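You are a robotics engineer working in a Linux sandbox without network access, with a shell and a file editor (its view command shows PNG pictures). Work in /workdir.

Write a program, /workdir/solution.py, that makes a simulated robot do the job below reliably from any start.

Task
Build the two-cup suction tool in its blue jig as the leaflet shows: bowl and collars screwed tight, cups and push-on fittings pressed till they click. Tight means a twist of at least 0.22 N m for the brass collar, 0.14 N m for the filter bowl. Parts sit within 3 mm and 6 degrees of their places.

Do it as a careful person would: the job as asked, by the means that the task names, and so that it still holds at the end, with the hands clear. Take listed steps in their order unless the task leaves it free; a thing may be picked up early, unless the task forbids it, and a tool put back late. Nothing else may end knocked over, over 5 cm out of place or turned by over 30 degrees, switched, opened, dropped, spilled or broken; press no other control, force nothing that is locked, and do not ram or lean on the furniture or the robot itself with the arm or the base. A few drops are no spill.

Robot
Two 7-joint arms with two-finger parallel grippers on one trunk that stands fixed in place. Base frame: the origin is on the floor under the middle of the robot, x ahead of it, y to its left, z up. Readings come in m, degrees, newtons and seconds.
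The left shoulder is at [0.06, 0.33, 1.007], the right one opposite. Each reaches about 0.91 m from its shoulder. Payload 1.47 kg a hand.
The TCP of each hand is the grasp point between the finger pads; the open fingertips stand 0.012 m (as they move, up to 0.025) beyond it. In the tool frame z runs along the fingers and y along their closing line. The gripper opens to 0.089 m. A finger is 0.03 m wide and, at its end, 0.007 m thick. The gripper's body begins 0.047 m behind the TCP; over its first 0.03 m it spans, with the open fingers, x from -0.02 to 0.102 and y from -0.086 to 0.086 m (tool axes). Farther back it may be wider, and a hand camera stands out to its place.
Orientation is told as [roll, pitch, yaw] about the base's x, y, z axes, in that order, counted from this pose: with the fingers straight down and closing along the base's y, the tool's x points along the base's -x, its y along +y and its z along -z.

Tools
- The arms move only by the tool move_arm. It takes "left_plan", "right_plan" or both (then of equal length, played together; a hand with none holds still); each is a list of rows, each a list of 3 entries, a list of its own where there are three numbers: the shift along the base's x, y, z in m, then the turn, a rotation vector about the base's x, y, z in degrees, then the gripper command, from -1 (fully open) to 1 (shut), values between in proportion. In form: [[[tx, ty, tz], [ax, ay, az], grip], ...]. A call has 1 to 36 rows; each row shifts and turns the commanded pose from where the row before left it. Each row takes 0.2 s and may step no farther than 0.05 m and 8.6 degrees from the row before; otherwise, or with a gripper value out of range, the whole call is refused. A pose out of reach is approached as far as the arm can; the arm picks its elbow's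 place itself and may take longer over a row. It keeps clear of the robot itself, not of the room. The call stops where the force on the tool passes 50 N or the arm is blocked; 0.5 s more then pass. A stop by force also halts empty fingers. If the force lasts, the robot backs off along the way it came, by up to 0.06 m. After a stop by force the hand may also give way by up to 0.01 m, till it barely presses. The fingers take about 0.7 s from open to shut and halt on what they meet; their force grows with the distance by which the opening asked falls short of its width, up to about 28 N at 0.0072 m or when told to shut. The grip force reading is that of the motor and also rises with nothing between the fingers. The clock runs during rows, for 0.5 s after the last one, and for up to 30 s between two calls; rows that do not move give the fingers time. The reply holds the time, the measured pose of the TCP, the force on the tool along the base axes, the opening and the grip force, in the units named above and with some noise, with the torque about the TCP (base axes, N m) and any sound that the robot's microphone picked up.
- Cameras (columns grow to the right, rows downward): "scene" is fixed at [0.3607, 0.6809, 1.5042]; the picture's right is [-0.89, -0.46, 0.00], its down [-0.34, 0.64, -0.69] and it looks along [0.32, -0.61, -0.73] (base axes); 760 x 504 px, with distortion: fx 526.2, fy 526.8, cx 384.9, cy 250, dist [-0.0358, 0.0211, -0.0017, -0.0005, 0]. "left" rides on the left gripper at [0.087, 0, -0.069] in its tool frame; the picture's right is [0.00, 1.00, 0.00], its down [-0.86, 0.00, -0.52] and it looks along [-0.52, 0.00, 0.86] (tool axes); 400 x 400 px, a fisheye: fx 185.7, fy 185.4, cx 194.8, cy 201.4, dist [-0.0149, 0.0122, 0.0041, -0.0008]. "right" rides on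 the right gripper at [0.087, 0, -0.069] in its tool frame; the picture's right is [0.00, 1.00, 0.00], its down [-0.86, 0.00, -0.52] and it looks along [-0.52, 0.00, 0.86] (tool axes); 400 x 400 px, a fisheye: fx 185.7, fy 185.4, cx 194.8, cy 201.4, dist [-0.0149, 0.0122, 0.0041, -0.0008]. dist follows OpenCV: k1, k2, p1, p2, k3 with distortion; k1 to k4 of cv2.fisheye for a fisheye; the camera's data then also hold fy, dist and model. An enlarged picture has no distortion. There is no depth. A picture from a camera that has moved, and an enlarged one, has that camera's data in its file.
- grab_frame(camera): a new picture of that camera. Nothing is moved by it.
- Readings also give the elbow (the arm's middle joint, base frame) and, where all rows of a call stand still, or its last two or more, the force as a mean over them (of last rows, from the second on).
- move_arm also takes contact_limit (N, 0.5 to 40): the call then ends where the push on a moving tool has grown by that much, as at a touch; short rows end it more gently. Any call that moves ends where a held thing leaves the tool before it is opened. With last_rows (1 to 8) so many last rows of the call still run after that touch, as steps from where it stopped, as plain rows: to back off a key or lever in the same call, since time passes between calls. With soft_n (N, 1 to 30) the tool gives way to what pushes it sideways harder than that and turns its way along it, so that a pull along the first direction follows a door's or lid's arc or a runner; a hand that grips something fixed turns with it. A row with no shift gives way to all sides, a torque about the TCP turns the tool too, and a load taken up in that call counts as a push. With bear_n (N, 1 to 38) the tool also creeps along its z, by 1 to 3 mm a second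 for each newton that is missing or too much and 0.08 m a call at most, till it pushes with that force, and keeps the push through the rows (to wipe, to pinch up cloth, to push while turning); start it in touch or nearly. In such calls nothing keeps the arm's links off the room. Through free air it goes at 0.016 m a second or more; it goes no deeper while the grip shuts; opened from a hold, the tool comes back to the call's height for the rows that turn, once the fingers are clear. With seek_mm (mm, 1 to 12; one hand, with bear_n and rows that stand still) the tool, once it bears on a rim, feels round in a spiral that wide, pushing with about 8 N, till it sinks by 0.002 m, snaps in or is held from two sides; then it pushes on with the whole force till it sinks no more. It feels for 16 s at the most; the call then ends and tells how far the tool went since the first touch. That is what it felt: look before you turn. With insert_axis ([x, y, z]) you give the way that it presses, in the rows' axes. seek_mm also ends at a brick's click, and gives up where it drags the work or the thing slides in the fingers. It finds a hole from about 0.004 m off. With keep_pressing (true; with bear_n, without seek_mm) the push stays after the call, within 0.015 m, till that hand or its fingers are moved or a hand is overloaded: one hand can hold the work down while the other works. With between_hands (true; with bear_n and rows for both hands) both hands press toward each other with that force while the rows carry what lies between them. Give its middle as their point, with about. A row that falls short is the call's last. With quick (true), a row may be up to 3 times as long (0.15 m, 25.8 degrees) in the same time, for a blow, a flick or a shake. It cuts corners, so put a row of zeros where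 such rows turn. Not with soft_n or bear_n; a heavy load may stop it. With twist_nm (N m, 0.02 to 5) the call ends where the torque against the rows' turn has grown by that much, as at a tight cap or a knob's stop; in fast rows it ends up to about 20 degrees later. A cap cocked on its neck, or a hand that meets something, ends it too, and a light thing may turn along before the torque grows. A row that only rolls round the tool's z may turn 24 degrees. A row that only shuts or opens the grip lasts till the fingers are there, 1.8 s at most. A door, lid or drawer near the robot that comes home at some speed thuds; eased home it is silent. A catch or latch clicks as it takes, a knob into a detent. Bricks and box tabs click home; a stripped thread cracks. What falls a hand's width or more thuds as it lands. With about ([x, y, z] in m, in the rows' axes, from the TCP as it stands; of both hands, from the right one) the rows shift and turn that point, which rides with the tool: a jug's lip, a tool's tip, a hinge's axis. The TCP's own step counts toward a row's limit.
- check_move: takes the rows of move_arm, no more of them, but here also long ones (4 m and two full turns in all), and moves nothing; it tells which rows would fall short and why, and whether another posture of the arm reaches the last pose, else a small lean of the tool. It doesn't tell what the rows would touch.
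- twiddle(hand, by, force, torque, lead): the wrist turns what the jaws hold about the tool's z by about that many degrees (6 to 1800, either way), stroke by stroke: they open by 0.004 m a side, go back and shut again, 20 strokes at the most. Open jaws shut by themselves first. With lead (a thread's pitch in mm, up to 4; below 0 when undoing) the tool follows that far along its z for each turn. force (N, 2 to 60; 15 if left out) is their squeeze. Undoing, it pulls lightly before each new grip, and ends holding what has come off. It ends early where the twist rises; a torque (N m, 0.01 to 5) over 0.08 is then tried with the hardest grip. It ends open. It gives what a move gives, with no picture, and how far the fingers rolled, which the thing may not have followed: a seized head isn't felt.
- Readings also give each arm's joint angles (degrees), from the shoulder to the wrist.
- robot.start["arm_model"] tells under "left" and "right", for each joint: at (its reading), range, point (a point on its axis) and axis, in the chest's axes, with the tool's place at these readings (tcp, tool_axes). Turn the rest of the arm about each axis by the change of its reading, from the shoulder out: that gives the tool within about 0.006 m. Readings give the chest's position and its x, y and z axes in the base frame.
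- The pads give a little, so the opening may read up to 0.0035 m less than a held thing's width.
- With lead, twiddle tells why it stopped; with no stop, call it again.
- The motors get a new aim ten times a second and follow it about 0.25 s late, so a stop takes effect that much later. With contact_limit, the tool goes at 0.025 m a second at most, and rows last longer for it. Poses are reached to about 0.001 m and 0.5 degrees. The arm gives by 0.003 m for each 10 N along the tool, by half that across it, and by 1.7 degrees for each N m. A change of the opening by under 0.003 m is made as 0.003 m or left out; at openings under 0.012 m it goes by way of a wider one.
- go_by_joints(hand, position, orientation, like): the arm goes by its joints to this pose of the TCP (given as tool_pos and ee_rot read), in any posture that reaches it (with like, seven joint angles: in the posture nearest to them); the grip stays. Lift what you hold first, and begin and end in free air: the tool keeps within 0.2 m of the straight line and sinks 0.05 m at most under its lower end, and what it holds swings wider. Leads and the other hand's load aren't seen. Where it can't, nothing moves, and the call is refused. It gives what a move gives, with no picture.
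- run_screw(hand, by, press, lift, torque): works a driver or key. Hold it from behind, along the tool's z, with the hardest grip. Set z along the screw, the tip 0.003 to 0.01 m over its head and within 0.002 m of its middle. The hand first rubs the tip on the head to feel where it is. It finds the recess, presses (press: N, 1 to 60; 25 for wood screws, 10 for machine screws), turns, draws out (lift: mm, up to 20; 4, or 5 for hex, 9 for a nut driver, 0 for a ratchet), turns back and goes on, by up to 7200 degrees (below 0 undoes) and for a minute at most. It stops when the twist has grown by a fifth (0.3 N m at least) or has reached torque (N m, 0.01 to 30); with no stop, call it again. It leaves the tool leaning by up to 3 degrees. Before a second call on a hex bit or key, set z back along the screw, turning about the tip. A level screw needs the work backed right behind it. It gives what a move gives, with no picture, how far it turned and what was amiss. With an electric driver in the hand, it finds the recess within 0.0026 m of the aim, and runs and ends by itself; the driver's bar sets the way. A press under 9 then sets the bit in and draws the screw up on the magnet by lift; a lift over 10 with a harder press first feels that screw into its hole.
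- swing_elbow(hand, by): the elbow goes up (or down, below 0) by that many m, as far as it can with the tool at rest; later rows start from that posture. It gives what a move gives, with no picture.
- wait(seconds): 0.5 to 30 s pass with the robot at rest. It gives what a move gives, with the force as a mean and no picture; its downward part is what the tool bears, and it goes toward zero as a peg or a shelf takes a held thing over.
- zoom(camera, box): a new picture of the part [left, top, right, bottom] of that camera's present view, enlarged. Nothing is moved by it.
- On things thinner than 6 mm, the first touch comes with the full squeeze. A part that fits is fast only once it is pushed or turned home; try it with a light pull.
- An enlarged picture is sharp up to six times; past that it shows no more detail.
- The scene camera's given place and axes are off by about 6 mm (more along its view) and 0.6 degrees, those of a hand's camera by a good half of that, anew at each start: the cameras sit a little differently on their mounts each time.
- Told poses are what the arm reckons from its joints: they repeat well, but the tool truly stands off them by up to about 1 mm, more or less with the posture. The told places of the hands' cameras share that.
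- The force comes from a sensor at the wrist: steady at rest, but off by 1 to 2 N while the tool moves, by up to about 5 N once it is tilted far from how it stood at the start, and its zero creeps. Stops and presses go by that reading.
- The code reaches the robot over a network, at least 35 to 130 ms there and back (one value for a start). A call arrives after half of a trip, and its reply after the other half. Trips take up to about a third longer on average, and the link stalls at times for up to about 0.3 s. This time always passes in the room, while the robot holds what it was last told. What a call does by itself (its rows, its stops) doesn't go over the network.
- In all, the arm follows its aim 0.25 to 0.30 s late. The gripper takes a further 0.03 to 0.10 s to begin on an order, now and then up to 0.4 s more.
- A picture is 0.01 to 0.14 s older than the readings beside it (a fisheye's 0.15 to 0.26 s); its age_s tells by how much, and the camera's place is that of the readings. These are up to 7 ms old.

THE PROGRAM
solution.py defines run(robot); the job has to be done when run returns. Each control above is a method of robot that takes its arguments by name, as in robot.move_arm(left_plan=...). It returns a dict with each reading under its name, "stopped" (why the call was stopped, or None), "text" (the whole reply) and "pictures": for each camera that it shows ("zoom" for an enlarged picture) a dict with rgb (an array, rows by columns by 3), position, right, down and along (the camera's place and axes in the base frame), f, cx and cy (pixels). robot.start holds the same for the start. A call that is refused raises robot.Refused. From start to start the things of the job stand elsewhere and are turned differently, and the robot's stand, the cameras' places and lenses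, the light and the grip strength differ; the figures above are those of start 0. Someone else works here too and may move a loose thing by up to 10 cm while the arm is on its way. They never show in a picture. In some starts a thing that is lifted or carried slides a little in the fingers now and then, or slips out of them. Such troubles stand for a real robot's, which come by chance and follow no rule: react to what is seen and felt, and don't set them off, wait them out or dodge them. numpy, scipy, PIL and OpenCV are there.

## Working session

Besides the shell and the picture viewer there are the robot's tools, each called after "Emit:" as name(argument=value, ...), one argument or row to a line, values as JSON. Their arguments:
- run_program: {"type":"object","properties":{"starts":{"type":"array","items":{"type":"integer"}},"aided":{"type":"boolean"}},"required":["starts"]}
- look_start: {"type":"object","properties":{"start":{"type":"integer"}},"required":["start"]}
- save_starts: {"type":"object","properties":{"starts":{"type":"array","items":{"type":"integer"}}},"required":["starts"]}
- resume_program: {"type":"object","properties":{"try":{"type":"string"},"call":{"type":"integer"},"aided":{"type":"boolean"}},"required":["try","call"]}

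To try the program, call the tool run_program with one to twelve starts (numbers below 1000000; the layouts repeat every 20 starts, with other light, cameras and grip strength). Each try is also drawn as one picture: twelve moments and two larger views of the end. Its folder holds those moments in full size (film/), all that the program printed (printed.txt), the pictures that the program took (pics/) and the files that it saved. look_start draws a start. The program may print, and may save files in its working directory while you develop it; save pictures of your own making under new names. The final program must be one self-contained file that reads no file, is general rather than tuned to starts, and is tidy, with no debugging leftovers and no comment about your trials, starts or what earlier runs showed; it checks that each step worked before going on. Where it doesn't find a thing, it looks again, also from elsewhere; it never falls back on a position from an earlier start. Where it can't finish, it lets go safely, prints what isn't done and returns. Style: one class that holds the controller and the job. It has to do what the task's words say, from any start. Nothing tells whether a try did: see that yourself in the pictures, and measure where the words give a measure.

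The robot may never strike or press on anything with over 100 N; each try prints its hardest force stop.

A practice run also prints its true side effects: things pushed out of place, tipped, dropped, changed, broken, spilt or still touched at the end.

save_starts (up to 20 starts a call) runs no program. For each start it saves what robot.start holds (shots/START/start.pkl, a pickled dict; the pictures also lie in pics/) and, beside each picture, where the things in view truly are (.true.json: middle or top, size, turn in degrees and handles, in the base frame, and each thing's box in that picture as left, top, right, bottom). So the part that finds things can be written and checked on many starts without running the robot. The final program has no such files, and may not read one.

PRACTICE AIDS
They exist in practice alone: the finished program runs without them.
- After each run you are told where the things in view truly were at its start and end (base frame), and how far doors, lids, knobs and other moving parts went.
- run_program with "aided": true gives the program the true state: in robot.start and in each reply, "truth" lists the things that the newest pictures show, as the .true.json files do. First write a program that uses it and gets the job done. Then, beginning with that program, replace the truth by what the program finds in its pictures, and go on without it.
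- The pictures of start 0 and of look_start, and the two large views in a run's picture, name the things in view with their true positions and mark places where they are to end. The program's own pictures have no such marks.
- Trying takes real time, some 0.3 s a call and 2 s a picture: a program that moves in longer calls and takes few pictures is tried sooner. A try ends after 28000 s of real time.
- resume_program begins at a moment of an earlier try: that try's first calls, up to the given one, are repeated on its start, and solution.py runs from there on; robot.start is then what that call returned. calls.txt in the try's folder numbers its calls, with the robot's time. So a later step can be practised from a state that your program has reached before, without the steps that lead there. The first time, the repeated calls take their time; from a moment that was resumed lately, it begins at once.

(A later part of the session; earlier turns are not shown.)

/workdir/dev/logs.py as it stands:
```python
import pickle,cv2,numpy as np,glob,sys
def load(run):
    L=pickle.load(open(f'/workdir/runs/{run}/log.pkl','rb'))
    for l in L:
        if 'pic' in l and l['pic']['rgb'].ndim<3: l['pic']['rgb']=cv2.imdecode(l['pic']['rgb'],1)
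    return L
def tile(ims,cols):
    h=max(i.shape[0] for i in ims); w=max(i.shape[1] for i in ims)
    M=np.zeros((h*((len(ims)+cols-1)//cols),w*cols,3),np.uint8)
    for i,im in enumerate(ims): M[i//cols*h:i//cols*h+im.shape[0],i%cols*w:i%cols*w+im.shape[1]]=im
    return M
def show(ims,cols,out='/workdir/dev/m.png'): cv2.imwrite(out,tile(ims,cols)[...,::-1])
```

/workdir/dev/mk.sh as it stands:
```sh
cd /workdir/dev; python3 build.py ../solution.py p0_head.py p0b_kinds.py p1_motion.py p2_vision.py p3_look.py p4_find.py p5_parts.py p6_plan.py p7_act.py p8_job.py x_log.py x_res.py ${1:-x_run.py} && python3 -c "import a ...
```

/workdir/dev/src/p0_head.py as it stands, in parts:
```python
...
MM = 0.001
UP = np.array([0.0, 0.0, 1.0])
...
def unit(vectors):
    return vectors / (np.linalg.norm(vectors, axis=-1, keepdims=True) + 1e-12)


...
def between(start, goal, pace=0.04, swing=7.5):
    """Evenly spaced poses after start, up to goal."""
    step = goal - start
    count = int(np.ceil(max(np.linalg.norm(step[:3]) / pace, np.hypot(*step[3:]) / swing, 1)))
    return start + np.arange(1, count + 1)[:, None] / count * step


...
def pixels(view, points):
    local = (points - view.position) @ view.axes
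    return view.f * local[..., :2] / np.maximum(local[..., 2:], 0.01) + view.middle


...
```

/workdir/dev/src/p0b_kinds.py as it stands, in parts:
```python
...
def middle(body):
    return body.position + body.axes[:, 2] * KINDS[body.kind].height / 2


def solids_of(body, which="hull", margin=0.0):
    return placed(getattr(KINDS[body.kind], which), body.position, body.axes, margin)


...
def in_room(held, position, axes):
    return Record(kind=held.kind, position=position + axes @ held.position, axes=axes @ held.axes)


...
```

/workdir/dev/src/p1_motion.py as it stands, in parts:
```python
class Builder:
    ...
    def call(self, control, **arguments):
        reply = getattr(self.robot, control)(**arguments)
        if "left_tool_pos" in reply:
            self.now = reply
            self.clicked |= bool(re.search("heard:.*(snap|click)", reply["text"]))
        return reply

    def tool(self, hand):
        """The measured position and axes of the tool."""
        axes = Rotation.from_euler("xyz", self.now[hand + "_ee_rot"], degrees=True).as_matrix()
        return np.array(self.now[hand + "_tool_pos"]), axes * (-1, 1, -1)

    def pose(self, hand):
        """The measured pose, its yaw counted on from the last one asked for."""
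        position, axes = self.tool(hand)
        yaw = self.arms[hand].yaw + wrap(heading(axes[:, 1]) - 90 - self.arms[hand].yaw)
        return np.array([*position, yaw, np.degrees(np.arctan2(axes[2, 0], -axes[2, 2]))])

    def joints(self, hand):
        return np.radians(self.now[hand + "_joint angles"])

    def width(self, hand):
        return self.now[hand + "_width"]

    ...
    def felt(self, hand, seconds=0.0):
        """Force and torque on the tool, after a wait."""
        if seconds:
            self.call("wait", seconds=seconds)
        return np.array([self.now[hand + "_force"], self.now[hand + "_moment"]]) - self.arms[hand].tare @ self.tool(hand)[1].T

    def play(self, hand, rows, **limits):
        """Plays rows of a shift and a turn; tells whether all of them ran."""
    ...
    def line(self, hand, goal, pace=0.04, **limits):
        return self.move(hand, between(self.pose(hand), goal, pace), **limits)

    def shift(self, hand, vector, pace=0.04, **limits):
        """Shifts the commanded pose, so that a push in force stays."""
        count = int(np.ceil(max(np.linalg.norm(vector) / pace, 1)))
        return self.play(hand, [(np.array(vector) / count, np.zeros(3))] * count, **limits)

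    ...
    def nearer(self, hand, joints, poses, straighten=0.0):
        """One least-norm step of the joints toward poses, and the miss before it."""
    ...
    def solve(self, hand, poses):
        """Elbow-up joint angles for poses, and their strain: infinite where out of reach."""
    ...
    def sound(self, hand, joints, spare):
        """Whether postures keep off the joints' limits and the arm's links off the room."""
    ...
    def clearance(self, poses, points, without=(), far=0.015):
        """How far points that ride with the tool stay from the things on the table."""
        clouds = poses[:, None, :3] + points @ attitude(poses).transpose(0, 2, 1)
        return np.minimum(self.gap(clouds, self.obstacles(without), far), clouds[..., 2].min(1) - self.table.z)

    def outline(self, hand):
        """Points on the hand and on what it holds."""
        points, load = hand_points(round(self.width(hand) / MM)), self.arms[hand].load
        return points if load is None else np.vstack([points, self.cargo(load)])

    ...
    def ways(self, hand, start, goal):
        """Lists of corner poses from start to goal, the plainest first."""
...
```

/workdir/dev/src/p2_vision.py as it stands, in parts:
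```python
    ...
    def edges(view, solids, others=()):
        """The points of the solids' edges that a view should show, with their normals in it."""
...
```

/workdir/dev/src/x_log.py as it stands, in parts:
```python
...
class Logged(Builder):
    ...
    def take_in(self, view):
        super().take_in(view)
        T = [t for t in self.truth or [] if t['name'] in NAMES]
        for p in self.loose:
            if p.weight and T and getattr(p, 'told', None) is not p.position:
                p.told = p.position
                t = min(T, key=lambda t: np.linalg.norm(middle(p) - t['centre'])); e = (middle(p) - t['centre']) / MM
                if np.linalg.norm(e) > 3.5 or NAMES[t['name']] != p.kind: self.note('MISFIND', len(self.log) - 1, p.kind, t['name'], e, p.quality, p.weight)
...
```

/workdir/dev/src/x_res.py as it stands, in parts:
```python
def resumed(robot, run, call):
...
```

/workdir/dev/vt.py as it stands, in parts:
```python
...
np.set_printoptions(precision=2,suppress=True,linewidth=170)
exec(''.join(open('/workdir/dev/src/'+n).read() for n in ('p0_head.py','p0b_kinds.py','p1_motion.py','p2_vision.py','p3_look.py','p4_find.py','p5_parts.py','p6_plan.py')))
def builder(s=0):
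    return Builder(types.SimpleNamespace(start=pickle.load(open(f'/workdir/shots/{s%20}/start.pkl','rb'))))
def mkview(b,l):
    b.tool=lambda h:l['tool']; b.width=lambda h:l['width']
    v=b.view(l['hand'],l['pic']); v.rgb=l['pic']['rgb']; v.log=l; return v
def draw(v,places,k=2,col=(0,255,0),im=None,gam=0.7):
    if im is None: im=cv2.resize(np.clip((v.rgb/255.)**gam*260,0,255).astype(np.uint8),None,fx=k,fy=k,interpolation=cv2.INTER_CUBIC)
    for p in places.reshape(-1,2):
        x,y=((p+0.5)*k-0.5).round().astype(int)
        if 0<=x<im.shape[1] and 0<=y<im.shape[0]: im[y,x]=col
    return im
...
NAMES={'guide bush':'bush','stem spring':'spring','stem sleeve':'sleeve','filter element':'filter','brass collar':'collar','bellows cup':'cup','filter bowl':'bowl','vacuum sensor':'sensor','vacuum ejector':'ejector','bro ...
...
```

```bash
cd /workdir/dev; cat > src/x_e1.py <<'E'
def run(robot):
    b = resumed(robot, '019_start18', 400); h = 'left'
    b.arms[h].opening = 0.0
    def show(t):
        r = b.now; print(t, round(r['time'], 1), r['left_tool_pos'], r['left_ee_rot'], r['left_force'], r['left_moment'], (r['stopped'] or '')[:60], [l for l in r['text'].splitlines() if 'heard' in l])
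    def tr():
        print([t for t in robot.grab_frame(camera='left')['truth'] if 'silencer' in t['name']])
    show('start'); tr()
    Z = (np.zeros(3), np.zeros(3))
    for f in (20, 38):
        b.play(h, [Z] * 6, bear_n=f, insert_axis=[0, 0, -1]) if 0 else b.play(h, [Z] * 6, bear_n=f, soft_n=1); show(f)
    tr()
    for i in range(8):
        b.shift(h, -0.002 * UP); show(i)
        if b.clicked: break
    tr()
E
sh mk.sh x_e1.py
```

```text
1768 ../solution.py
```

Emit:
resume_program(
  try="runs/019_start18",
  call=400,
  aided=true,
)

```text
start 18: the program ran to its end; ended at 618 s after 13 calls; force stops 0; side effects: suction silencer is still touched; picture: runs/020_start18/film.png
truly, at the start (base frame, m): guide bush middle [0.59, 0.465, 0.748], turned -17.0 degrees; stem spring middle [0.6, 0.102, 0.752], turned -71.0 degrees; stem sleeve middle [0.502, 0.476, 0.753], turned -62.0 degrees; guide bush middle [0.506, 0.08, 0.748], turned -164.0 degrees; stem spring middle [0.577, -0.034, 0.752], turned 86.0 degrees; stem sleeve middle [0.768, 0.083, 0.753], turned 161.0 degrees; filter element middle [0.514, -0.065, 0.755], turned 97.0 degrees; brass collar middle [0.69, 0.328, 0.746], turned 78.0 degrees; bellows cup middle [0.56, 0.279, 0.752], turned -117.0 degrees; brass collar middle [0.778, -0.021, 0.746], turned -14.0 degrees; bellows cup middle [0.591, -0.221, 0.752], turned -109.0 degrees; filter bowl middle [0.53, 0.359, 0.757], turned 106.0 degrees; vacuum sensor middle [0.627, 0.389, 0.752], turned 178.0 degrees; vacuum ejector middle [0.602, -0.088, 0.753], turned 103.0 degrees; bronze silencer middle [0.542, 0.141, 0.749], turned 12.0 degrees; tool bar middle [0.68, 0.09, 0.825], turned -90.0 degrees
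truly, at the end (base frame, m): guide bush middle [0.59, 0.465, 0.748], turned -17.0 degrees; stem spring middle [0.6, 0.102, 0.752], turned -71.0 degrees; stem sleeve middle [0.502, 0.476, 0.753], turned -62.0 degrees; guide bush middle [0.506, 0.08, 0.748], turned -164.0 degrees; stem spring middle [0.577, -0.034, 0.752], turned 86.0 degrees; stem sleeve middle [0.768, 0.083, 0.753], turned 161.0 degrees; filter element middle [0.68, 0.15, 0.83], turned 97.0 degrees; brass collar middle [0.69, 0.328, 0.746], turned 78.0 degrees; bellows cup middle [0.56, 0.279, 0.752], turned -117.0 degrees; brass collar middle [0.778, -0.021, 0.746], turned -14.0 degrees; bellows cup middle [0.591, -0.221, 0.752], turned -109.0 degrees; filter bowl middle [0.68, 0.15, 0.83], turned -97.0 degrees; vacuum sensor middle [0.68, 0.09, 0.824], turned 45.0 degrees; vacuum ejector middle [0.68, 0.03, 0.824], turned -90.0 degrees; bronze silencer middle [0.68, 0.029, 0.847], turned 37.0 degrees; tool bar middle [0.68, 0.09, 0.825], turned -90.0 degrees
start 606.6 [0.6883, 0.0216, 0.8883] [0.0, 10.1, 135.1] [-0.3, 0.6, 0.6] [-0.06, 0.0, -0.01] stopped in row 7 (left hand): the force on the tool changed  []
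[{'name': 'bronze silencer', 'centre': [0.68, 0.03, 0.848], 'size': [0.018, 0.018, 0.028], 'yaw': 33.0, 'tilt': 1, 'foot_top_z': [0.834, 0.862]}]
20 608.5 [0.6905, 0.0194, 0.8877] [-0.2, 9.8, 135.2] [-4.2, 2.9, 17.7] [0.15, 0.22, -0.01]  []
38 610.4 [0.691, 0.0183, 0.8869] [-0.6, 7.3, 135.1] [-3.4, 2.7, 35.3] [0.33, 0.36, -0.01]  []
[{'name': 'bronze silencer', 'centre': [0.681, 0.029, 0.847], 'size': [0.018, 0.018, 0.028], 'yaw': 34.0, 'tilt': 8, 'foot_top_z': [0.832, 0.863]}]
0 611.2 [0.691, 0.0183, 0.8868] [-0.6, 7.3, 135.1] [-5.5, 3.7, 38.2] [0.38, 0.41, 0.02]  []
1 612.1 [0.691, 0.0183, 0.8868] [-0.7, 7.3, 135.1] [-6.7, 4.4, 40.9] [0.39, 0.48, 0.04]  []
2 612.9 [0.691, 0.0183, 0.8867] [-0.7, 7.3, 135.2] [-8.0, 4.7, 43.2] [0.45, 0.51, 0.06]  []
3 614.2 [0.692, 0.0182, 0.8875] [-0.4, 7.3, 135.3] [0.3, -0.3, 3.1] [0.06, 0.05, 0.0] stopped in row 1 (left hand): the arm was blocked; the comma []
4 615.0 [0.6929, 0.018, 0.8874] [-0.5, 7.5, 135.4] [-0.5, 0.2, 3.9] [0.02, -0.01, 0.01]  []
5 615.9 [0.6931, 0.0181, 0.8873] [-0.5, 7.7, 135.4] [-0.1, 0.1, 6.0] [0.02, 0.02, 0.0]  []
6 616.7 [0.6938, 0.0171, 0.887] [-0.6, 7.8, 135.3] [0.4, -0.2, 7.6] [0.0, 0.04, 0.01]  []
7 617.5 [0.6939, 0.0168, 0.8868] [-0.6, 8.0, 135.3] [0.4, -0.6, 9.5] [-0.04, 0.04, 0.01]  []
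[{'name': 'bronze silencer', 'centre': [0.68, 0.029, 0.847], 'size': [0.018, 0.018, 0.028], 'yaw': 37.0, 'tilt': 6, 'foot_top_z': [0.833, 0.862]}]
```

```bash
cd /workdir/dev; cat > src/x_e1.py <<'E'
def run(robot):
    b = resumed(robot, '019_start18', 400); h = 'left'
    b.arms[h].opening = 0.0
    def show(t):
        r = b.now; print(t, r['left_tool_pos'], r['left_ee_rot'], r['left_force'], (r['stopped'] or '')[:60], [l for l in r['text'].splitlines() if 'heard' in l])
    def tr():
        print([(t['centre'], t['tilt']) for t in robot.grab_frame(camera='left')['truth'] if 'silencer' in t['name']])
    show('start'); p0 = b.tool(h)[0]; f0 = b.felt(h)[0]; off = np.zeros(3)
    inward = unit((b.arms[h].shoulder - p0) * (1, 1, 0))
    for i in range(18):
        st = (p0 - b.tool(h)[0] + (b.felt(h)[0] - f0) / 3000) * (1, 1, 0) + 0.002 * (0.25 * inward - UP); off += st
        b.shift(h, st); show((off / MM).round(1))
        if i % 6 == 5: tr()
        if b.clicked or b.now['stopped']: break
    tr()
E
sh mk.sh x_e1.py
```

```text
1767 ../solution.py
```

Emit:
resume_program(
  try="runs/019_start18",
  call=400,
  aided=true,
)

```text
start 18: the program ran to its end; ended at 615 s after 12 calls; force stops 0; side effects: suction silencer is still touched; picture: runs/021_start18/film.png
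truly, at the start (base frame, m): guide bush middle [0.59, 0.465, 0.748], turned -17.0 degrees; stem spring middle [0.6, 0.102, 0.752], turned -71.0 degrees; stem sleeve middle [0.502, 0.476, 0.753], turned -62.0 degrees; guide bush middle [0.506, 0.08, 0.748], turned -164.0 degrees; stem spring middle [0.577, -0.034, 0.752], turned 86.0 degrees; stem sleeve middle [0.768, 0.083, 0.753], turned 161.0 degrees; filter element middle [0.514, -0.065, 0.755], turned 97.0 degrees; brass collar middle [0.69, 0.328, 0.746], turned 78.0 degrees; bellows cup middle [0.56, 0.279, 0.752], turned -117.0 degrees; brass collar middle [0.778, -0.021, 0.746], turned -14.0 degrees; bellows cup middle [0.591, -0.221, 0.752], turned -109.0 degrees; filter bowl middle [0.53, 0.359, 0.757], turned 106.0 degrees; vacuum sensor middle [0.627, 0.389, 0.752], turned 178.0 degrees; vacuum ejector middle [0.602, -0.088, 0.753], turned 103.0 degrees; bronze silencer middle [0.542, 0.141, 0.749], turned 12.0 degrees; tool bar middle [0.68, 0.09, 0.825], turned -90.0 degrees
truly, at the end (base frame, m): guide bush middle [0.59, 0.465, 0.748], turned -17.0 degrees; stem spring middle [0.6, 0.102, 0.752], turned -71.0 degrees; stem sleeve middle [0.502, 0.476, 0.753], turned -62.0 degrees; guide bush middle [0.506, 0.08, 0.748], turned -164.0 degrees; stem spring middle [0.577, -0.034, 0.752], turned 86.0 degrees; stem sleeve middle [0.768, 0.083, 0.753], turned 161.0 degrees; filter element middle [0.679, 0.151, 0.83], turned 97.0 degrees; brass collar middle [0.69, 0.328, 0.746], turned 78.0 degrees; bellows cup middle [0.56, 0.279, 0.752], turned -117.0 degrees; brass collar middle [0.778, -0.021, 0.746], turned -14.0 degrees; bellows cup middle [0.591, -0.221, 0.752], turned -109.0 degrees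; filter bowl middle [0.679, 0.15, 0.83], turned -97.0 degrees; vacuum sensor middle [0.679, 0.09, 0.824], turned 45.0 degrees; vacuum ejector middle [0.68, 0.03, 0.824], turned -90.0 degrees; bronze silencer middle [0.68, 0.03, 0.846], turned 33.0 degrees; tool bar middle [0.679, 0.09, 0.825], turned -90.0 degrees
start [0.6883, 0.0216, 0.8883] [0.0, 10.1, 135.1] [-0.3, 0.6, 0.6] stopped in row 7 (left hand): the force on the tool changed  []
[-0.4  0.2 -2. ] [0.6875, 0.0222, 0.8885] [-0.1, 10.2, 135.1] [0.3, -0.1, 2.6]  []
[ 0.1 -0.4 -4. ] [0.6887, 0.0211, 0.8883] [-0.1, 10.2, 135.1] [-1.1, 1.1, 5.4]  []
[-1.   0.5 -6. ] [0.6878, 0.0218, 0.8883] [-0.1, 10.4, 135.1] [0.2, 0.1, 6.9]  []
[-0.8  0.3 -8. ] [0.688, 0.0216, 0.8882] [-0.1, 10.2, 135.1] [-0.1, 0.4, 9.1]  []
[ -0.9   0.5 -10. ] [0.6885, 0.0216, 0.8883] [-0.1, 10.2, 135.1] [-0.9, 0.6, 11.4]  []
[ -1.7   0.7 -12. ] [0.6882, 0.0218, 0.8883] [-0.2, 10.4, 135.0] [-0.3, 0.3, 13.2]  []
[([0.68, 0.03, 0.847], 1)]
[ -2.1   0.6 -14. ] [0.6884, 0.0216, 0.8882] [-0.3, 10.5, 135.0] [-0.4, 0.0, 15.1]  []
[ -2.7   0.7 -16. ] [0.6884, 0.0213, 0.8881] [-0.4, 10.7, 135.0] [-0.1, 0.4, 16.8]  []
[ -3.1   1.1 -18. ] [0.6885, 0.0212, 0.8879] [-0.4, 10.8, 135.0] [0.4, -0.1, 18.6]  []
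[ -3.6   1.5 -20. ] [0.6877, 0.0217, 0.887] [-0.3, 10.7, 135.0] [-2.3, 0.6, 21.0]  ['heard: snap']
[([0.68, 0.03, 0.846], 1)]
```

```bash
cd /workdir/dev; cat >> vt.py <<'E'
def at(run,i,L=None):
    """builder in the state of picture i of a run, and the view"""
    L=L or load(run); l=L[i]; b=builder(int(run.split('start')[1])); vars(b).update(pickle.loads(l['state'])); b.note=lambda *a:print(*a)
    v=mkview(b,l); return b,v
def truth_near(v,kind,p):
    T=[t for t in v.log['truth'] if NAMES.get(t['name'])==kind]
    return min(T,key=lambda t:np.linalg.norm(p-t['centre'])) if T else None
def crop(im,c,h,size=None):
    c=np.array(c).round().astype(int); o=cv2.getRectSubPix(im,(2*int(h),2*int(h)),(float(c[0]),float(c[1])))
    return o if size is None else cv2.resize(o,(size,size),interpolation=cv2.INTER_AREA)
E
sed -i "s/'p5_parts.py','p6_plan.py'/'p5_parts.py','p6_plan.py','p7_act.py','p8_job.py'/" vt.py
cat > t14.py <<'E'
from vt import *
run='019_start5'; L=load(run); ims=[]; seen=set()
for i,l in enumerate(L):
    if l['tag']!='sight': continue
    b,v=at(run,i,L); body=in_room(b.arms[l['hand']].load,*v.tool)
    if body.kind in seen: continue
    seen.add(body.kind); t=truth_near(v,body.kind,middle(body)); body.position+=t['centre']-middle(body)
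    e=b.edges(v,solids_of(body,'look')); sc=v.f/np.linalg.norm(middle(body)-v.position)
    im=draw(v,pixels(v,e.points),k=2); print(i,body.kind,v.rgb.shape,sc/1000)
    ims.append(crop(im,2*pixels(v,middle(body)),2*sc*(0.02 if body.kind not in('bowl','collar','ejector','sensor') else 0.028),460))
show(ims,3)
E
python3 t14.py
```

```text
26 filter (400, 400, 3) 5.030941917900948
31 bowl (400, 400, 3) 4.26481854300973
40 sensor (400, 400, 3) 5.059071018733178
47 ejector (400, 400, 3) 5.785853406589462
54 silencer (400, 400, 3) 5.541491178853906
59 bush (400, 400, 3) 6.045753410644888
65 spring (400, 400, 3) 5.556381621640805
71 sleeve (400, 400, 3) 5.641423980668727
77 collar (400, 400, 3) 5.169776683234439
87 cup (400, 400, 3) 4.35940040509032
```

View /workdir/dev/m.png

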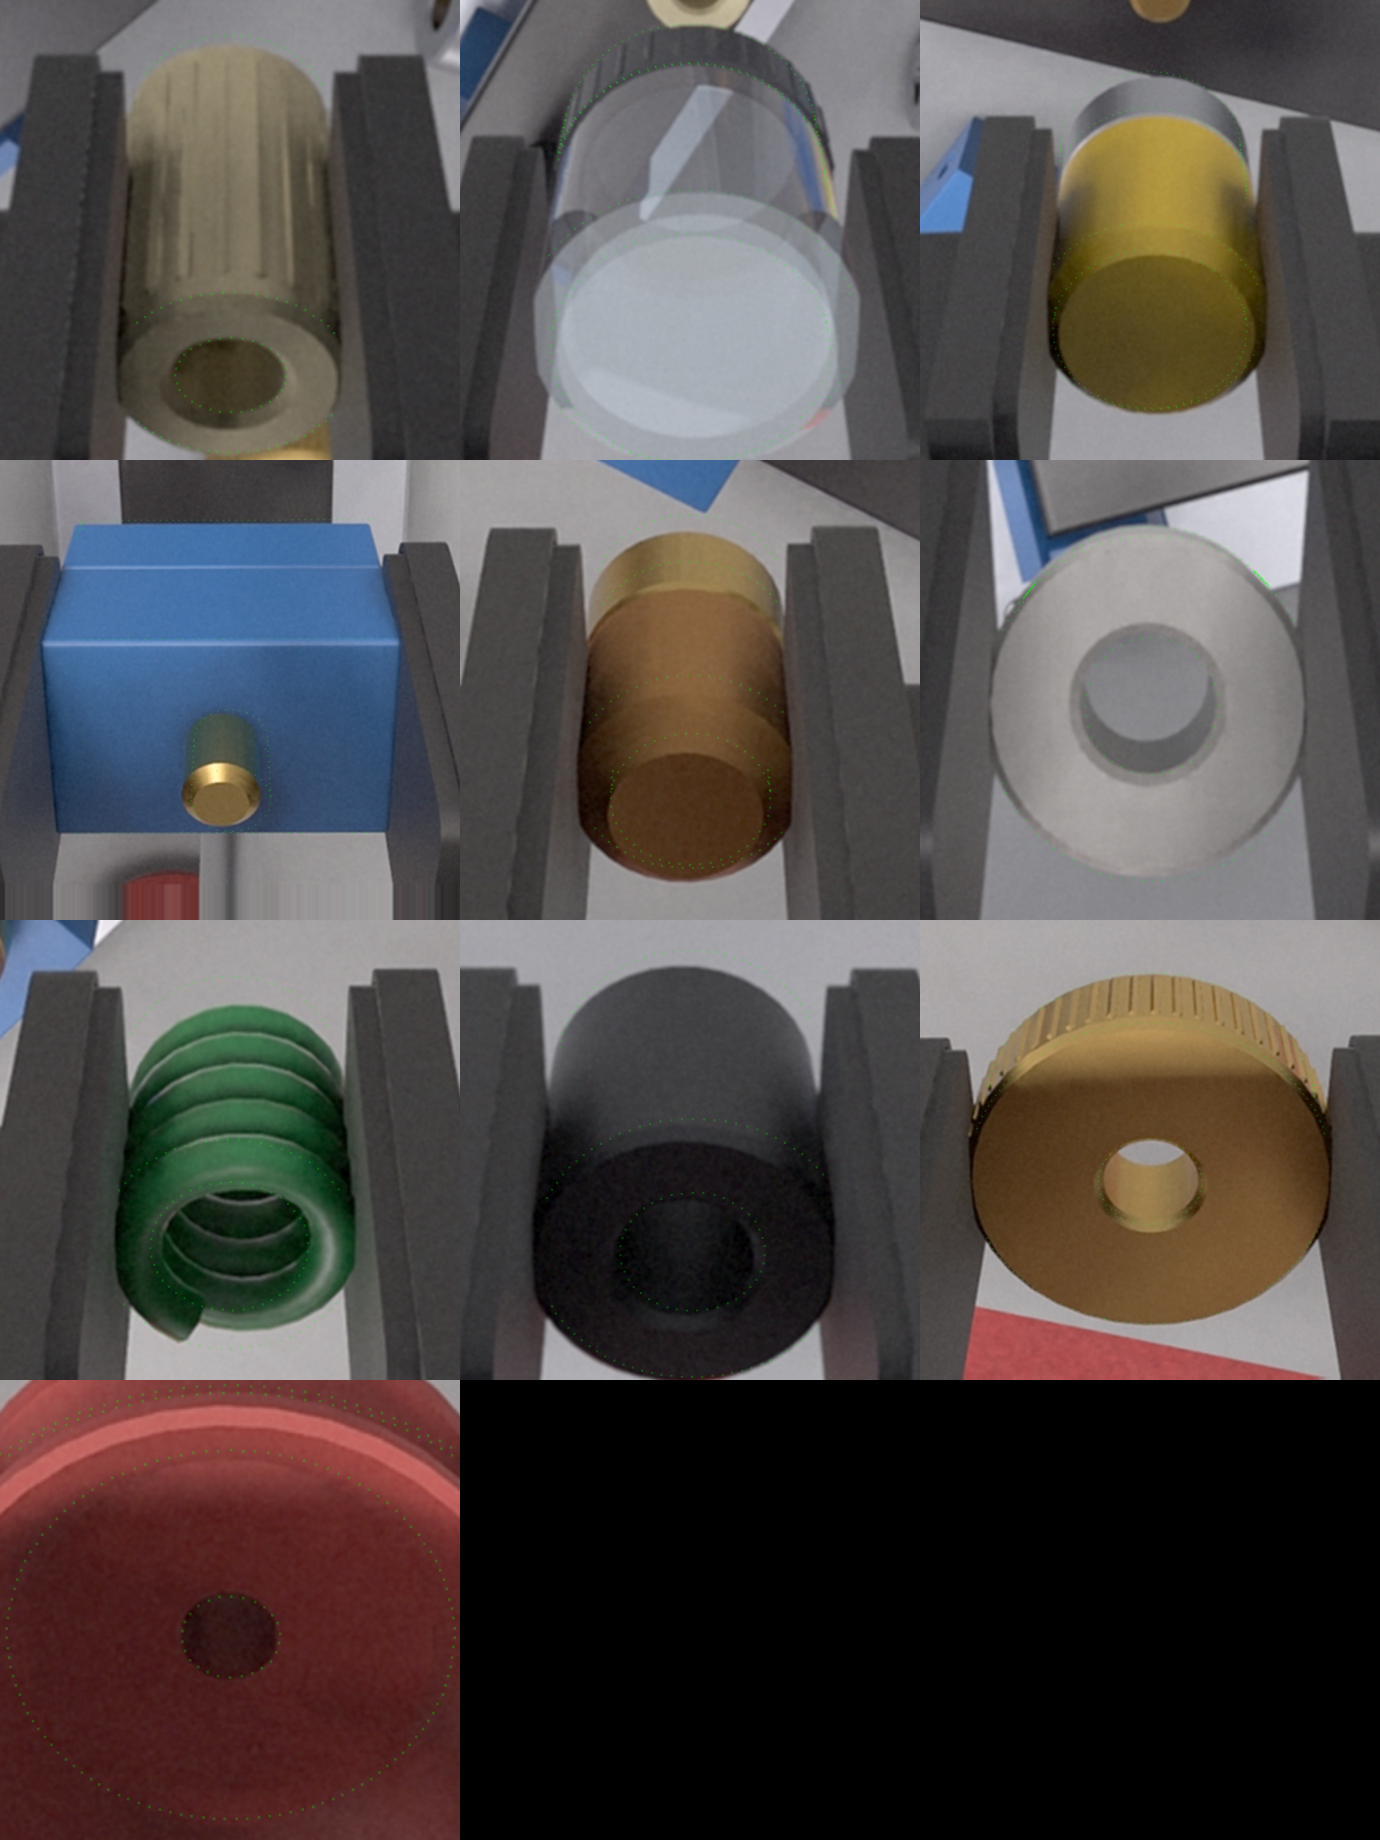

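```bash
cd /workdir; grep -hE " load | inhand | SLID " runs/019_start{7,10,11,13,14,16,18,19}/notes.txt | paste - - | awk '{$1="";$2="";print}' | cut -c1-130; grep -E "move|put|TROUB" runs/019_start{7,11}/notes.txt | tail -12 | cut -c1-170; sed -n '1,400p' runs/019_start7/notes.txt | grep move
```

```text
  load filter [0.031 0.413 0.036 0. 0.032 0. ] 0.718 80 122 inhand 26 [-1.4 0.5 0.2] 0
  load bowl [-0.393 -0.744 -0.185 0. -0.587 0. ] 0.838 105 157 inhand 29 [ 0.9 -0. 0.5] 1
  load bowl [-1.372 -1.11 0.143 0. -0.142 0. ] 0.836 124 193 inhand 31 [ 0.2 1.5 -0. ] 0
  load filter [-0.379 -0.81 0.042 0. -0.45 0. ] 0.642 80 122 inhand 26 [-1. 0.7 0.1] -1
  load bowl [ 1.496 -0.074 0.501 0. -0.481 0. ] 0.78 105 157 inhand 29 [-0.5 0.5 0.1] 0
  load filter [-1.043 0.315 -0.04 0. 0.716 0. ] 0.49 80 122 inhand 26 [ 0.8 -0.6 0.3] -1
  load bowl [-0.527 -0.598 0.08 0. 0.064 0. ] 0.94 112 170 inhand 30 [0.4 0.1 0.4] 0
  load bowl [-0.606 -0.423 -0.335 0. -0.982 0. ] 0.834 130 207 inhand 32 [0.3 0.8 0.7] 0
  load bowl [-0.331 0.537 -0.026 0. -0.113 0. ] 0.754 146 232 inhand 34 [-0.1 -0.2 -0.5] 0
  load sensor [-1.007 -0.411 -0.1 0. -0.388 0. ] 0.801 212 368 inhand 39 [0.9 0.4 0.3] 0
  load sensor [-0.681 0.545 0.234 0. -0.061 0. ] 0.915 228 397 inhand 41 [ 0.7 -0.1 -0.1] 0
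  load sensor [-0.631 0.095 0.03 0. -0.157 0. ] 0.793 244 421 inhand 43 [ 0.5 -0.6 0.3] 1
  load filter [-0.31 -0.524 0.825 0. 0.183 0. ] 0.743 96 150 inhand 29 [ 0.3 1.3 -0.2] 1
  load filter [ 0.201 -0.911 0.058 0. 0.063 0. ] 0.606 112 174 inhand 31 [-0.7 0.2 -0.1] 0
  load bowl [ 1.253 0.139 -0.095 0. -0.487 0. ] 0.764 148 220 inhand 34 [-0.5 -0.2 -0.3] 0
  load bowl [-0.616 -0.123 0.923 0. -0.191 0. ] 0.898 164 249 inhand 36 [ 0.4 0.2 -0.8] 1
  load bowl [ 0.265 -0.665 -0.008 0. -0.054 0. ] 0.809 180 273 inhand 38 [0.2 0.2 0.1] 0
  load sensor [-1.827 0.958 -0.934 0. 0.048 0. ] 0.843 253 419 inhand 43 [ 0.8 -1.5 0.5] 0
  load filter [-1.637 0.57 -0.075 0. 0.898 0. ] 0.427 80 115 inhand 26 [ 1.2 -0.4 -0.3] -1
  load bowl [-1.739 0.203 -0.125 0. 0.249 0. ] 0.659 105 147 inhand 29 [ 1.6 -0.8 -0.2] 1
  load bowl [ 0.065 0.302 -0.173 0. -0.309 0. ] 0.85 121 169 inhand 31 [ 0. -0.2 0.4] 0
  load sensor [-0.267 -0.439 -0.004 0. -0.147 0. ] 0.654 191 304 inhand 36 [ 0.6 -0.1 -0.2] 0
  load sensor [-0.474 0.374 -0.335 0. -0.469 0. ] 0.704 210 337 inhand 38 [ 0.3 -1. 0.7] 0
  load filter [ 1.006 -0.601 0.033 0. 0.023 0. ] 0.637 80 117 inhand 26 [ 0.1 0.2 -0.2] 0
  load bowl [-0.143 0.462 -0.851 0. 0.372 0. ] 0.914 117 166 inhand 29 [-0.5 -0.8 0.7] 0
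  load bowl [ 0.035 -0.849 -0.03 0. -0.478 0. ] 0.843 133 194 inhand 31 [ 1.6 0.6 -0.2] 0
  load sensor [-0.308 0.613 1.218 0. -0.021 0. ] 0.908 203 326 inhand 36 [ 0.4 -1.4 -0.5] 0
  load sensor [-0.246 -0.715 0.094 0. -0.38 0. ] 0.83 219 351 inhand 38 [ 1.7 0.5 -0.3] -1
  load ejector [-1.131 -0. 0.185 0. 0.264 0. ] 0.789 277 418 inhand 44 [ 0.2 0.9 -0.2] 0
  load ejector [ 0.138 0.076 -0.269 0. 0.497 0. ] 0.938 296 457 inhand 46 [ 0.9 -0.8 0.1] 1
  load filter [-1.045 0.336 -0.04 0. 0.576 0. ] 0.476 80 122 inhand 26 [ 1.5 -0.5 0.1] 0
  load bowl [-0.813 -0.245 -0.501 0. -0.234 0. ] 0.842 105 156 inhand 29 [ 0.3 0.7 -0.1] 1
  load bowl [-0.423 0.188 0.251 0. -0.128 0. ] 0.866 121 183 inhand 31 [ 1.3 -0.2 0.5] 0
  load sensor [-0.721 0.514 0.776 0. 0.038 0. ] 0.948 191 322 inhand 36 [ 0.9 -1.2 -1.1] 0
  load sensor [-0.429 -0.116 0.074 0. -0.265 0. ] 0.88 207 346 inhand 38 [ 1.3 0.3 -0.2] 1
  load ejector [-0.958 0.228 0.677 0. -0.468 0. ] 0.831 254 404 inhand 43 [ 0.5 -0.1 -1.2] -1
  load ejector [-0.534 0.022 -0.273 0. -0.181 0. ] 0.914 273 441 inhand 45 [-0.1 0.4 -0.4] 0
  load ejector [-0.77 -0.192 1.054 0. 0.294 0. ] 0.885 289 465 inhand 47 [ 0.6 0. -1. ] 0
  load silencer [-0.327 -0.81 0.119 0. 0.727 0. ] 0.615 346 529 inhand 52 [-1. 0.9 0.3] 2
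  load silencer [ 0.245 0.396 -0.167 0. 0.144 0. ] 0.652 362 559 inhand 54 [-0.2 -1. 1.1] 0
  load silencer [-1.048 0.082 0.134 0. -0.257 0. ] 0.739 378 583 inhand 56 [ 0.1 -0.1 -0.7] 1
  load filter [-0.104 0.535 0.038 0. -0.082 0. ] 0.637 80 125 inhand 26 [-1.6 -0.7 -0.1] 0
runs/019_start11/notes.txt:201 348 move left sensor [  0.799   0.193   0.771 122.63   20.   ] [ 0.567 -0.008  0.771 40.    20.   ] 7.626
runs/019_start11/notes.txt:217 376 move left sensor [  0.556  -0.019   0.77  220.036  45.   ] [  0.519   0.167   0.771 220.    -45.   ] 2.537
runs/019_start11/notes.txt:233 406 move left sensor [  0.506   0.155   0.781 279.959   0.   ] [  0.681   0.14    0.848 285.      0.   ] 0.026
runs/019_start11/notes.txt:292 467 move right ejector [ 0.605 -0.177  0.769 98.881 45.   ] [  0.498  -0.189   0.77  120.    -45.   ] 2.544
runs/019_start11/notes.txt:303 493 TROUBLE the right arm has no clear way
runs/019_start11/notes.txt:303 493 TROUBLE the right arm has no clear way
runs/019_start11/notes.txt:303 493 TROUBLE the right arm has no clear way
runs/019_start11/notes.txt:303 493 TROUBLE the right arm has no clear way
runs/019_start11/notes.txt:303 493 TROUBLE the right arm has no clear way
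runs/019_start11/notes.txt:303 493 TROUBLE the right arm has no clear way
runs/019_start11/notes.txt:    self.put_down(arm.move)
runs/019_start11/notes.txt:  File "solution.py", line 1370, in put_down
66 99 move left filter [  0.601   0.249   0.775 210.      0.   ] [  0.68    0.151   0.85  225.      0.   ] 0.147
94 137 move left bowl [  0.66    0.384   0.766 161.769   0.   ] [ 0.486 -0.164  0.766 20.     0.   ] 6.265
110 166 move right bowl [  0.473  -0.17    0.77  200.013  45.   ] [  0.495  -0.156   0.776 220.    -45.   ] 1.516
129 201 move left bowl [  0.486  -0.164   0.789 249.688   0.   ] [  0.68    0.151   0.862 255.     -0.   ] 0.028
129 201 move left bowl [  0.486  -0.164   0.789 249.688   0.   ] [  0.68    0.151   0.862 255.     -0.   ] 0.028
129 201 move left bowl [  0.486  -0.164   0.789 249.688   0.   ] [  0.68    0.151   0.862 255.     -0.   ] 0.028
129 201 move left bowl [  0.486  -0.164   0.789 249.688   0.   ] [  0.68    0.151   0.862 255.     -0.   ] 0.028
129 201 move left bowl [  0.486  -0.164   0.789 249.688   0.   ] [  0.68    0.151   0.862 255.     -0.   ] 0.028
129 201 move left bowl [  0.486  -0.164   0.789 249.688   0.   ] [  0.68    0.151   0.862 255.     -0.   ] 0.028
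    if not self.pick(move):
    self.travel(hand, raised(move.pose, HOVER))
```

```bash
cd /workdir/dev; cat > t15.py <<'E'
from vt import *
ims=[]
for run,ids in (('019_start10',(31,32,33)),('019_start13',(-1,)),('019_start16',(42,46,47,48)),('019_start5',(103,))):
    L=load(run)
    for i in ids:
        b,v=at(run,i,L); b.take_in(v); im=None
        for p in b.loose:
            if p.weight: im=draw(v,pixels(v,b.edges(v,solids_of(p,'look')).points),k=1,im=im)
        ims.append(im if im is not None else v.rgb)
show(ims,3)
E
python3 t15.py
```

```text
(no output)
```

View /workdir/dev/m.png

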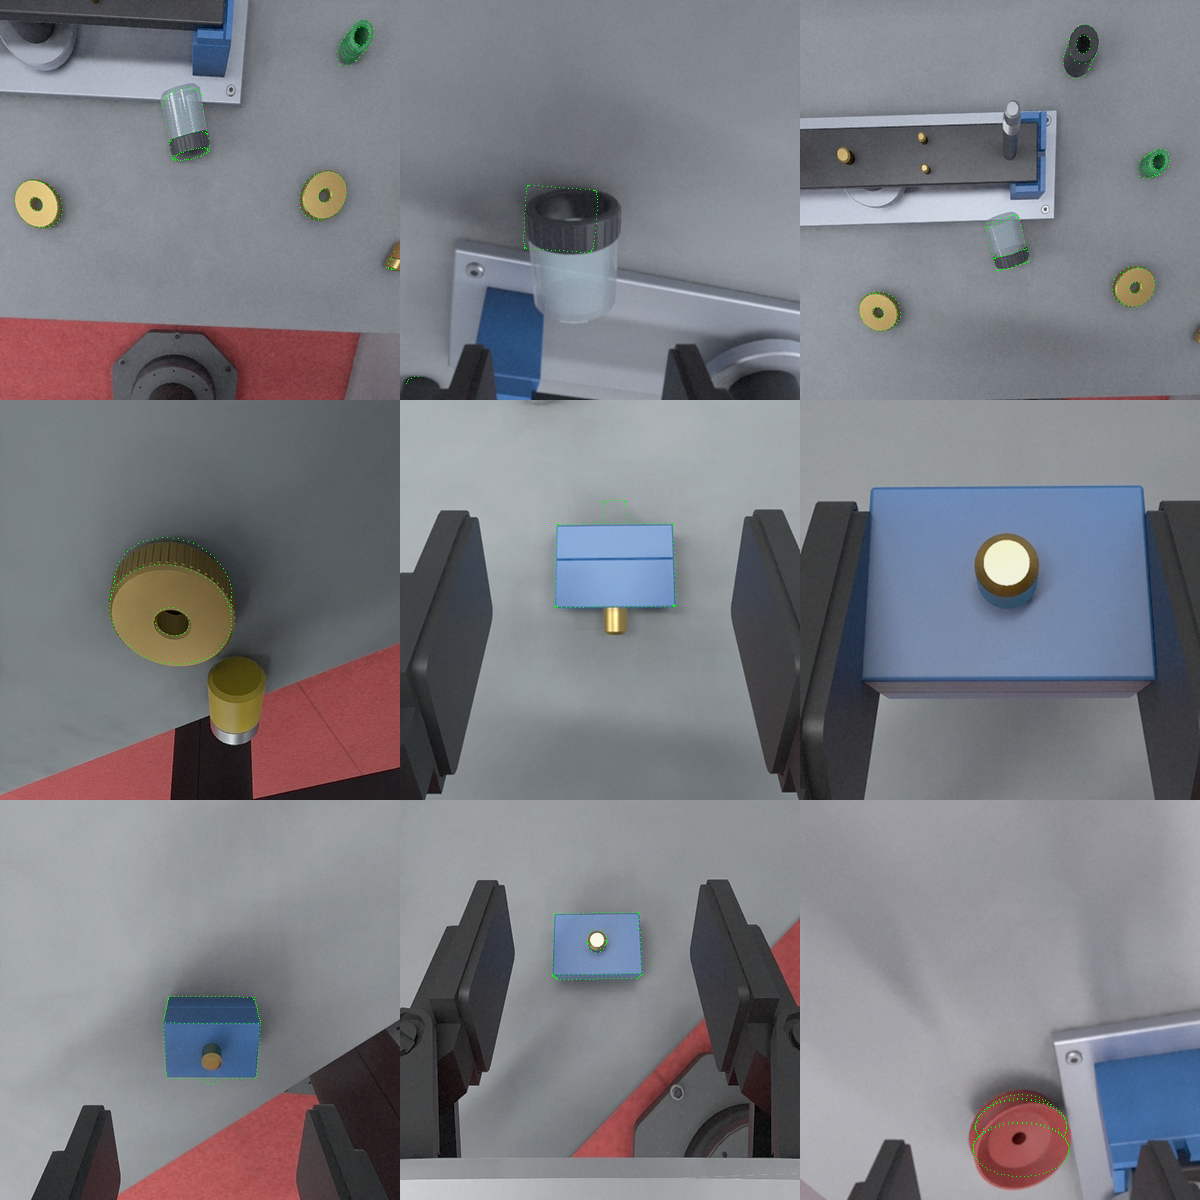

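```bash
cd /workdir; for s in 7 11 14; do tail -14 runs/019_start$s/calls.txt | cut -c1-60 | tr '\n' ';'; echo; done; cd dev; cat > t16.py <<'E'
from vt import *
for run in ('019_start7','019_start11','019_start14'):
    L=load(run)
    for l in L[-2:]:
        b,v=at(run,L.index(l) if 0 else [i for i,x in enumerate(L) if x is l][0],L); h=l['hand']; b.now={h+'_joint angles':l['q']}
        P=b.pose(h); print(run,l['tag'],l['call'],h,P,l['q'],'ideal',np.degrees(b.solve(h,P[None])[0][0]),b.solve(h,P[None])[1])
E
python3 t16.py
```

```text
116 180.6 s move_arm;117 180.7 s zoom;118 182.3 s move_arm;119 185.1 s move_arm;120 186.9 s move_arm;121 188.5 s move_arm;122 188.7 s check_move;123 193.0 s move_arm;124 193.1 s zoom;125 194.2 s move_arm;126 196.6 s move_arm;127 198.5 s move_arm;128 199.5 s move_arm;129 201.2 s move_arm;
290 465.6 s move_arm;291 467.2 s move_arm;292 467.3 s zoom;293 469.0 s check_move;294 474.2 s move_arm;295 478.5 s go_by_joints;296 478.6 s check_move;297 484.0 s move_arm;298 485.4 s move_arm;299 485.4 s zoom;300 487.4 s move_arm;301 490.2 s move_arm;302 491.2 s move_arm;303 492.9 s move_arm;
202 325.6 s move_arm;203 325.6 s zoom;204 326.9 s move_arm;205 329.9 s move_arm;206 330.8 s move_arm;207 332.4 s move_arm;208 332.5 s check_move;209 336.6 s move_arm;210 336.7 s zoom;211 337.7 s move_arm;212 340.1 s move_arm;213 341.9 s move_arm;214 342.9 s move_arm;215 344.5 s move_arm;
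019_start7 pick 117 right [  0.47  -0.17   0.84 200.04  44.9 ] [33.6, 8.0, -12.0, 164.5, 0.0, -37.3, 2.5] ideal [ 24.13   7.8   -1.79 164.49   2.42 -37.18  -0.12] [0.]
019_start7 put_down 124 right [  0.5   -0.16   0.85 220.12 -44.6 ] [50.1, 50.7, -35.8, 74.5, 10.0, 104.2, -26.7] ideal [ 25.09  45.1    2.73  74.53 -10.88 104.23 -10.76] [0.01]
019_start11 inspect 292 left [  0.68   0.14   0.93 284.51   0.4 ] [50.9, 54.6, -63.3, 66.5, 46.9, 85.0, 100.0] ideal [ 18.81  37.65  -2.49  70.58   1.24  72.01 120.96] [0.]
019_start11 pick 299 right [ 0.6  -0.18  0.84 98.9  44.8 ] [-2.3, 51.3, 49.3, 85.7, -70.7, 97.6, 142.6] ideal [ 30.39  39.57   0.89  88.31 -42.55  77.18 131.65] [0.18]
019_start14 pick 203 right [  0.43   0.05   0.84 160.4   44.8 ] [-54.2, -50.6, 109.6, 125.9, 4.2, 28.3, 82.7] ideal [ 47.15  20.7   14.18 120.5  -67.23  54.74 128.82] [0.53]
019_start14 put_down 210 right [  0.45  -0.14   0.84 159.87 -45.1 ] [-133.7, -41.0, 137.3, 95.2, 41.1, 101.0, 10.7] ideal [11.26 32.58  2.08 97.41 21.92 89.8  25.43] [0.05]
```

```bash
cd /workdir/dev; cat > t16.py <<'E'
from vt import *
for run in ('019_start7','019_start11','019_start14'):
    L=load(run); l=L[-1]; b,v=at(run,len(L)-1,L); h=l['hand']; P=b.pose(h); q=np.radians(l['q']); goal=b.arms[h].rest
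    if '11' in run: goal=np.array([0.498,-0.189,0.84,120,-45])
    else: b.arms[h].load=None
    pts=b.outline(h); print(run)
    for c in b.ways(h,P,goal):
        legs=[(a,z) for a,z in zip([P]+c,c) if np.abs(a-z).max()>1e-4]
        poses=np.vstack([np.vstack([between(a,z),z]) for a,z in legs]); j=q[None]; why='ok'
        for k,p in enumerate(poses):
            j0=j
            for _ in range(6):
                j,miss=b.nearer(h,j,p[None])
                if miss[0]<0.003: break
            if miss[0]>0.003: why='miss';break
            if np.abs(j-j0).max()>0.7: why='jump';break
            if not b.sound(h,j,0.04)[0]: why='unsound';break
        print(' ',round(min(b.clearance(between(a,z,0.015,6),pts).min() for a,z in legs),3),why,k,len(poses),p,np.degrees(j[0]).round())
E
python3 t16.py | awk 'NR<8 || (NR>21 && NR<30) || (NR>42&&NR<50)'
```

```text
019_start7
  0.015 miss 5 16 [  0.5   -0.16   1.08 220.12 -44.6 ] [ 37.  53. -35.  26.   5. 145. -32.]
  0.015 miss 5 20 [  0.5   -0.16   1.08 220.12 -44.6 ] [ 37.  53. -35.  26.   5. 145. -32.]
  0.015 miss 5 22 [  0.5   -0.16   1.08 220.12 -44.6 ] [ 37.  53. -35.  26.   5. 145. -32.]
  0.015 unsound 12 15 [  0.38  -0.36   1.08 185.73   0.  ] [ 49. -41. -36. 125. -23.  90.  14.]
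019_start11
  0.015 unsound 6 16 [  0.56  -0.18   0.84 107.02  10.26] [-38.  44.  70. 110. -56.  68. 129.]
  0.015 unsound 7 18 [  0.56  -0.18   1.01 105.93   0.  ] [-50.  35.  86.  98. -35.  81. 115.]
  0.015 unsound 15 30 [  0.54  -0.18   1.08 111.88 -10.46] [-57.  30.  90.  91. -20.  87. 101.]
  0.015 unsound 17 32 [  0.54  -0.18   1.08 112.46 -12.86] [-59.  31.  91.  92. -18.  86. 100.]
  0.015 unsound 17 34 [  0.5   -0.19   1.08 120.     0.  ] [-71.  26. 106. 101. -25.  87.  98.]
  0.015 unsound 10 20 [  0.5   -0.19   1.08 120.     0.  ] [-68.  30. 106. 101. -29.  89. 101.]
019_start14
  0.015 unsound 12 15 [  0.37  -0.35   1.08 177.12  -6.44] [-125.   39.  139.  121.  -22.   96.   24.]
  0.015 unsound 15 20 [  0.4   -0.3    1.08 172.45   0.  ] [-121.   38.  142.  123.  -22.   89.   36.]
```

```bash
cd /workdir/dev; cat > src/x_e1.py <<'E'
def run(robot):
    b = resumed(robot, '019_start14', 215); h = 'right'
    def show(t):
        r = b.now; print(t, r['time'], r[h+'_tool_pos'], r[h+'_ee_rot'], r[h+'_joint angles'], r[h+'_elbow'], r['text'][:200].split('time')[0], np.degrees(b.solve(h, b.pose(h)[None])[0][0]).round())
    show('start'); b.arms[h].opening = b.width(h)
    b.call('swing_elbow', hand=h, by=0.2); show('swing')
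    P = b.pose(h); b.line(h, np.array([0.48, -0.14, 0.95, P[3], 0])); show('up')
    P = b.pose(h); b.call('go_by_joints', hand=h, position=P[:3].tolist(), orientation=b.now[h+'_ee_rot'], like=np.degrees(b.solve(h, P[None])[0][0]).tolist()); show('joints')
    b.line(h, np.array([0.36, -0.39, 1.08, 180, 0])); show('rest')
    b.call('swing_elbow', hand=h, by=0.2); show('swing')
    b.line(h, np.array([0.6, -0.05, 0.98, 100, 0])); show('out')
    b.call('swing_elbow', hand=h, by=0.2); show('swing')
    b.call('swing_elbow', hand=h, by=0.2); show('swing')
E
sh mk.sh x_e1.py
```

```text
1765 ../solution.py
```

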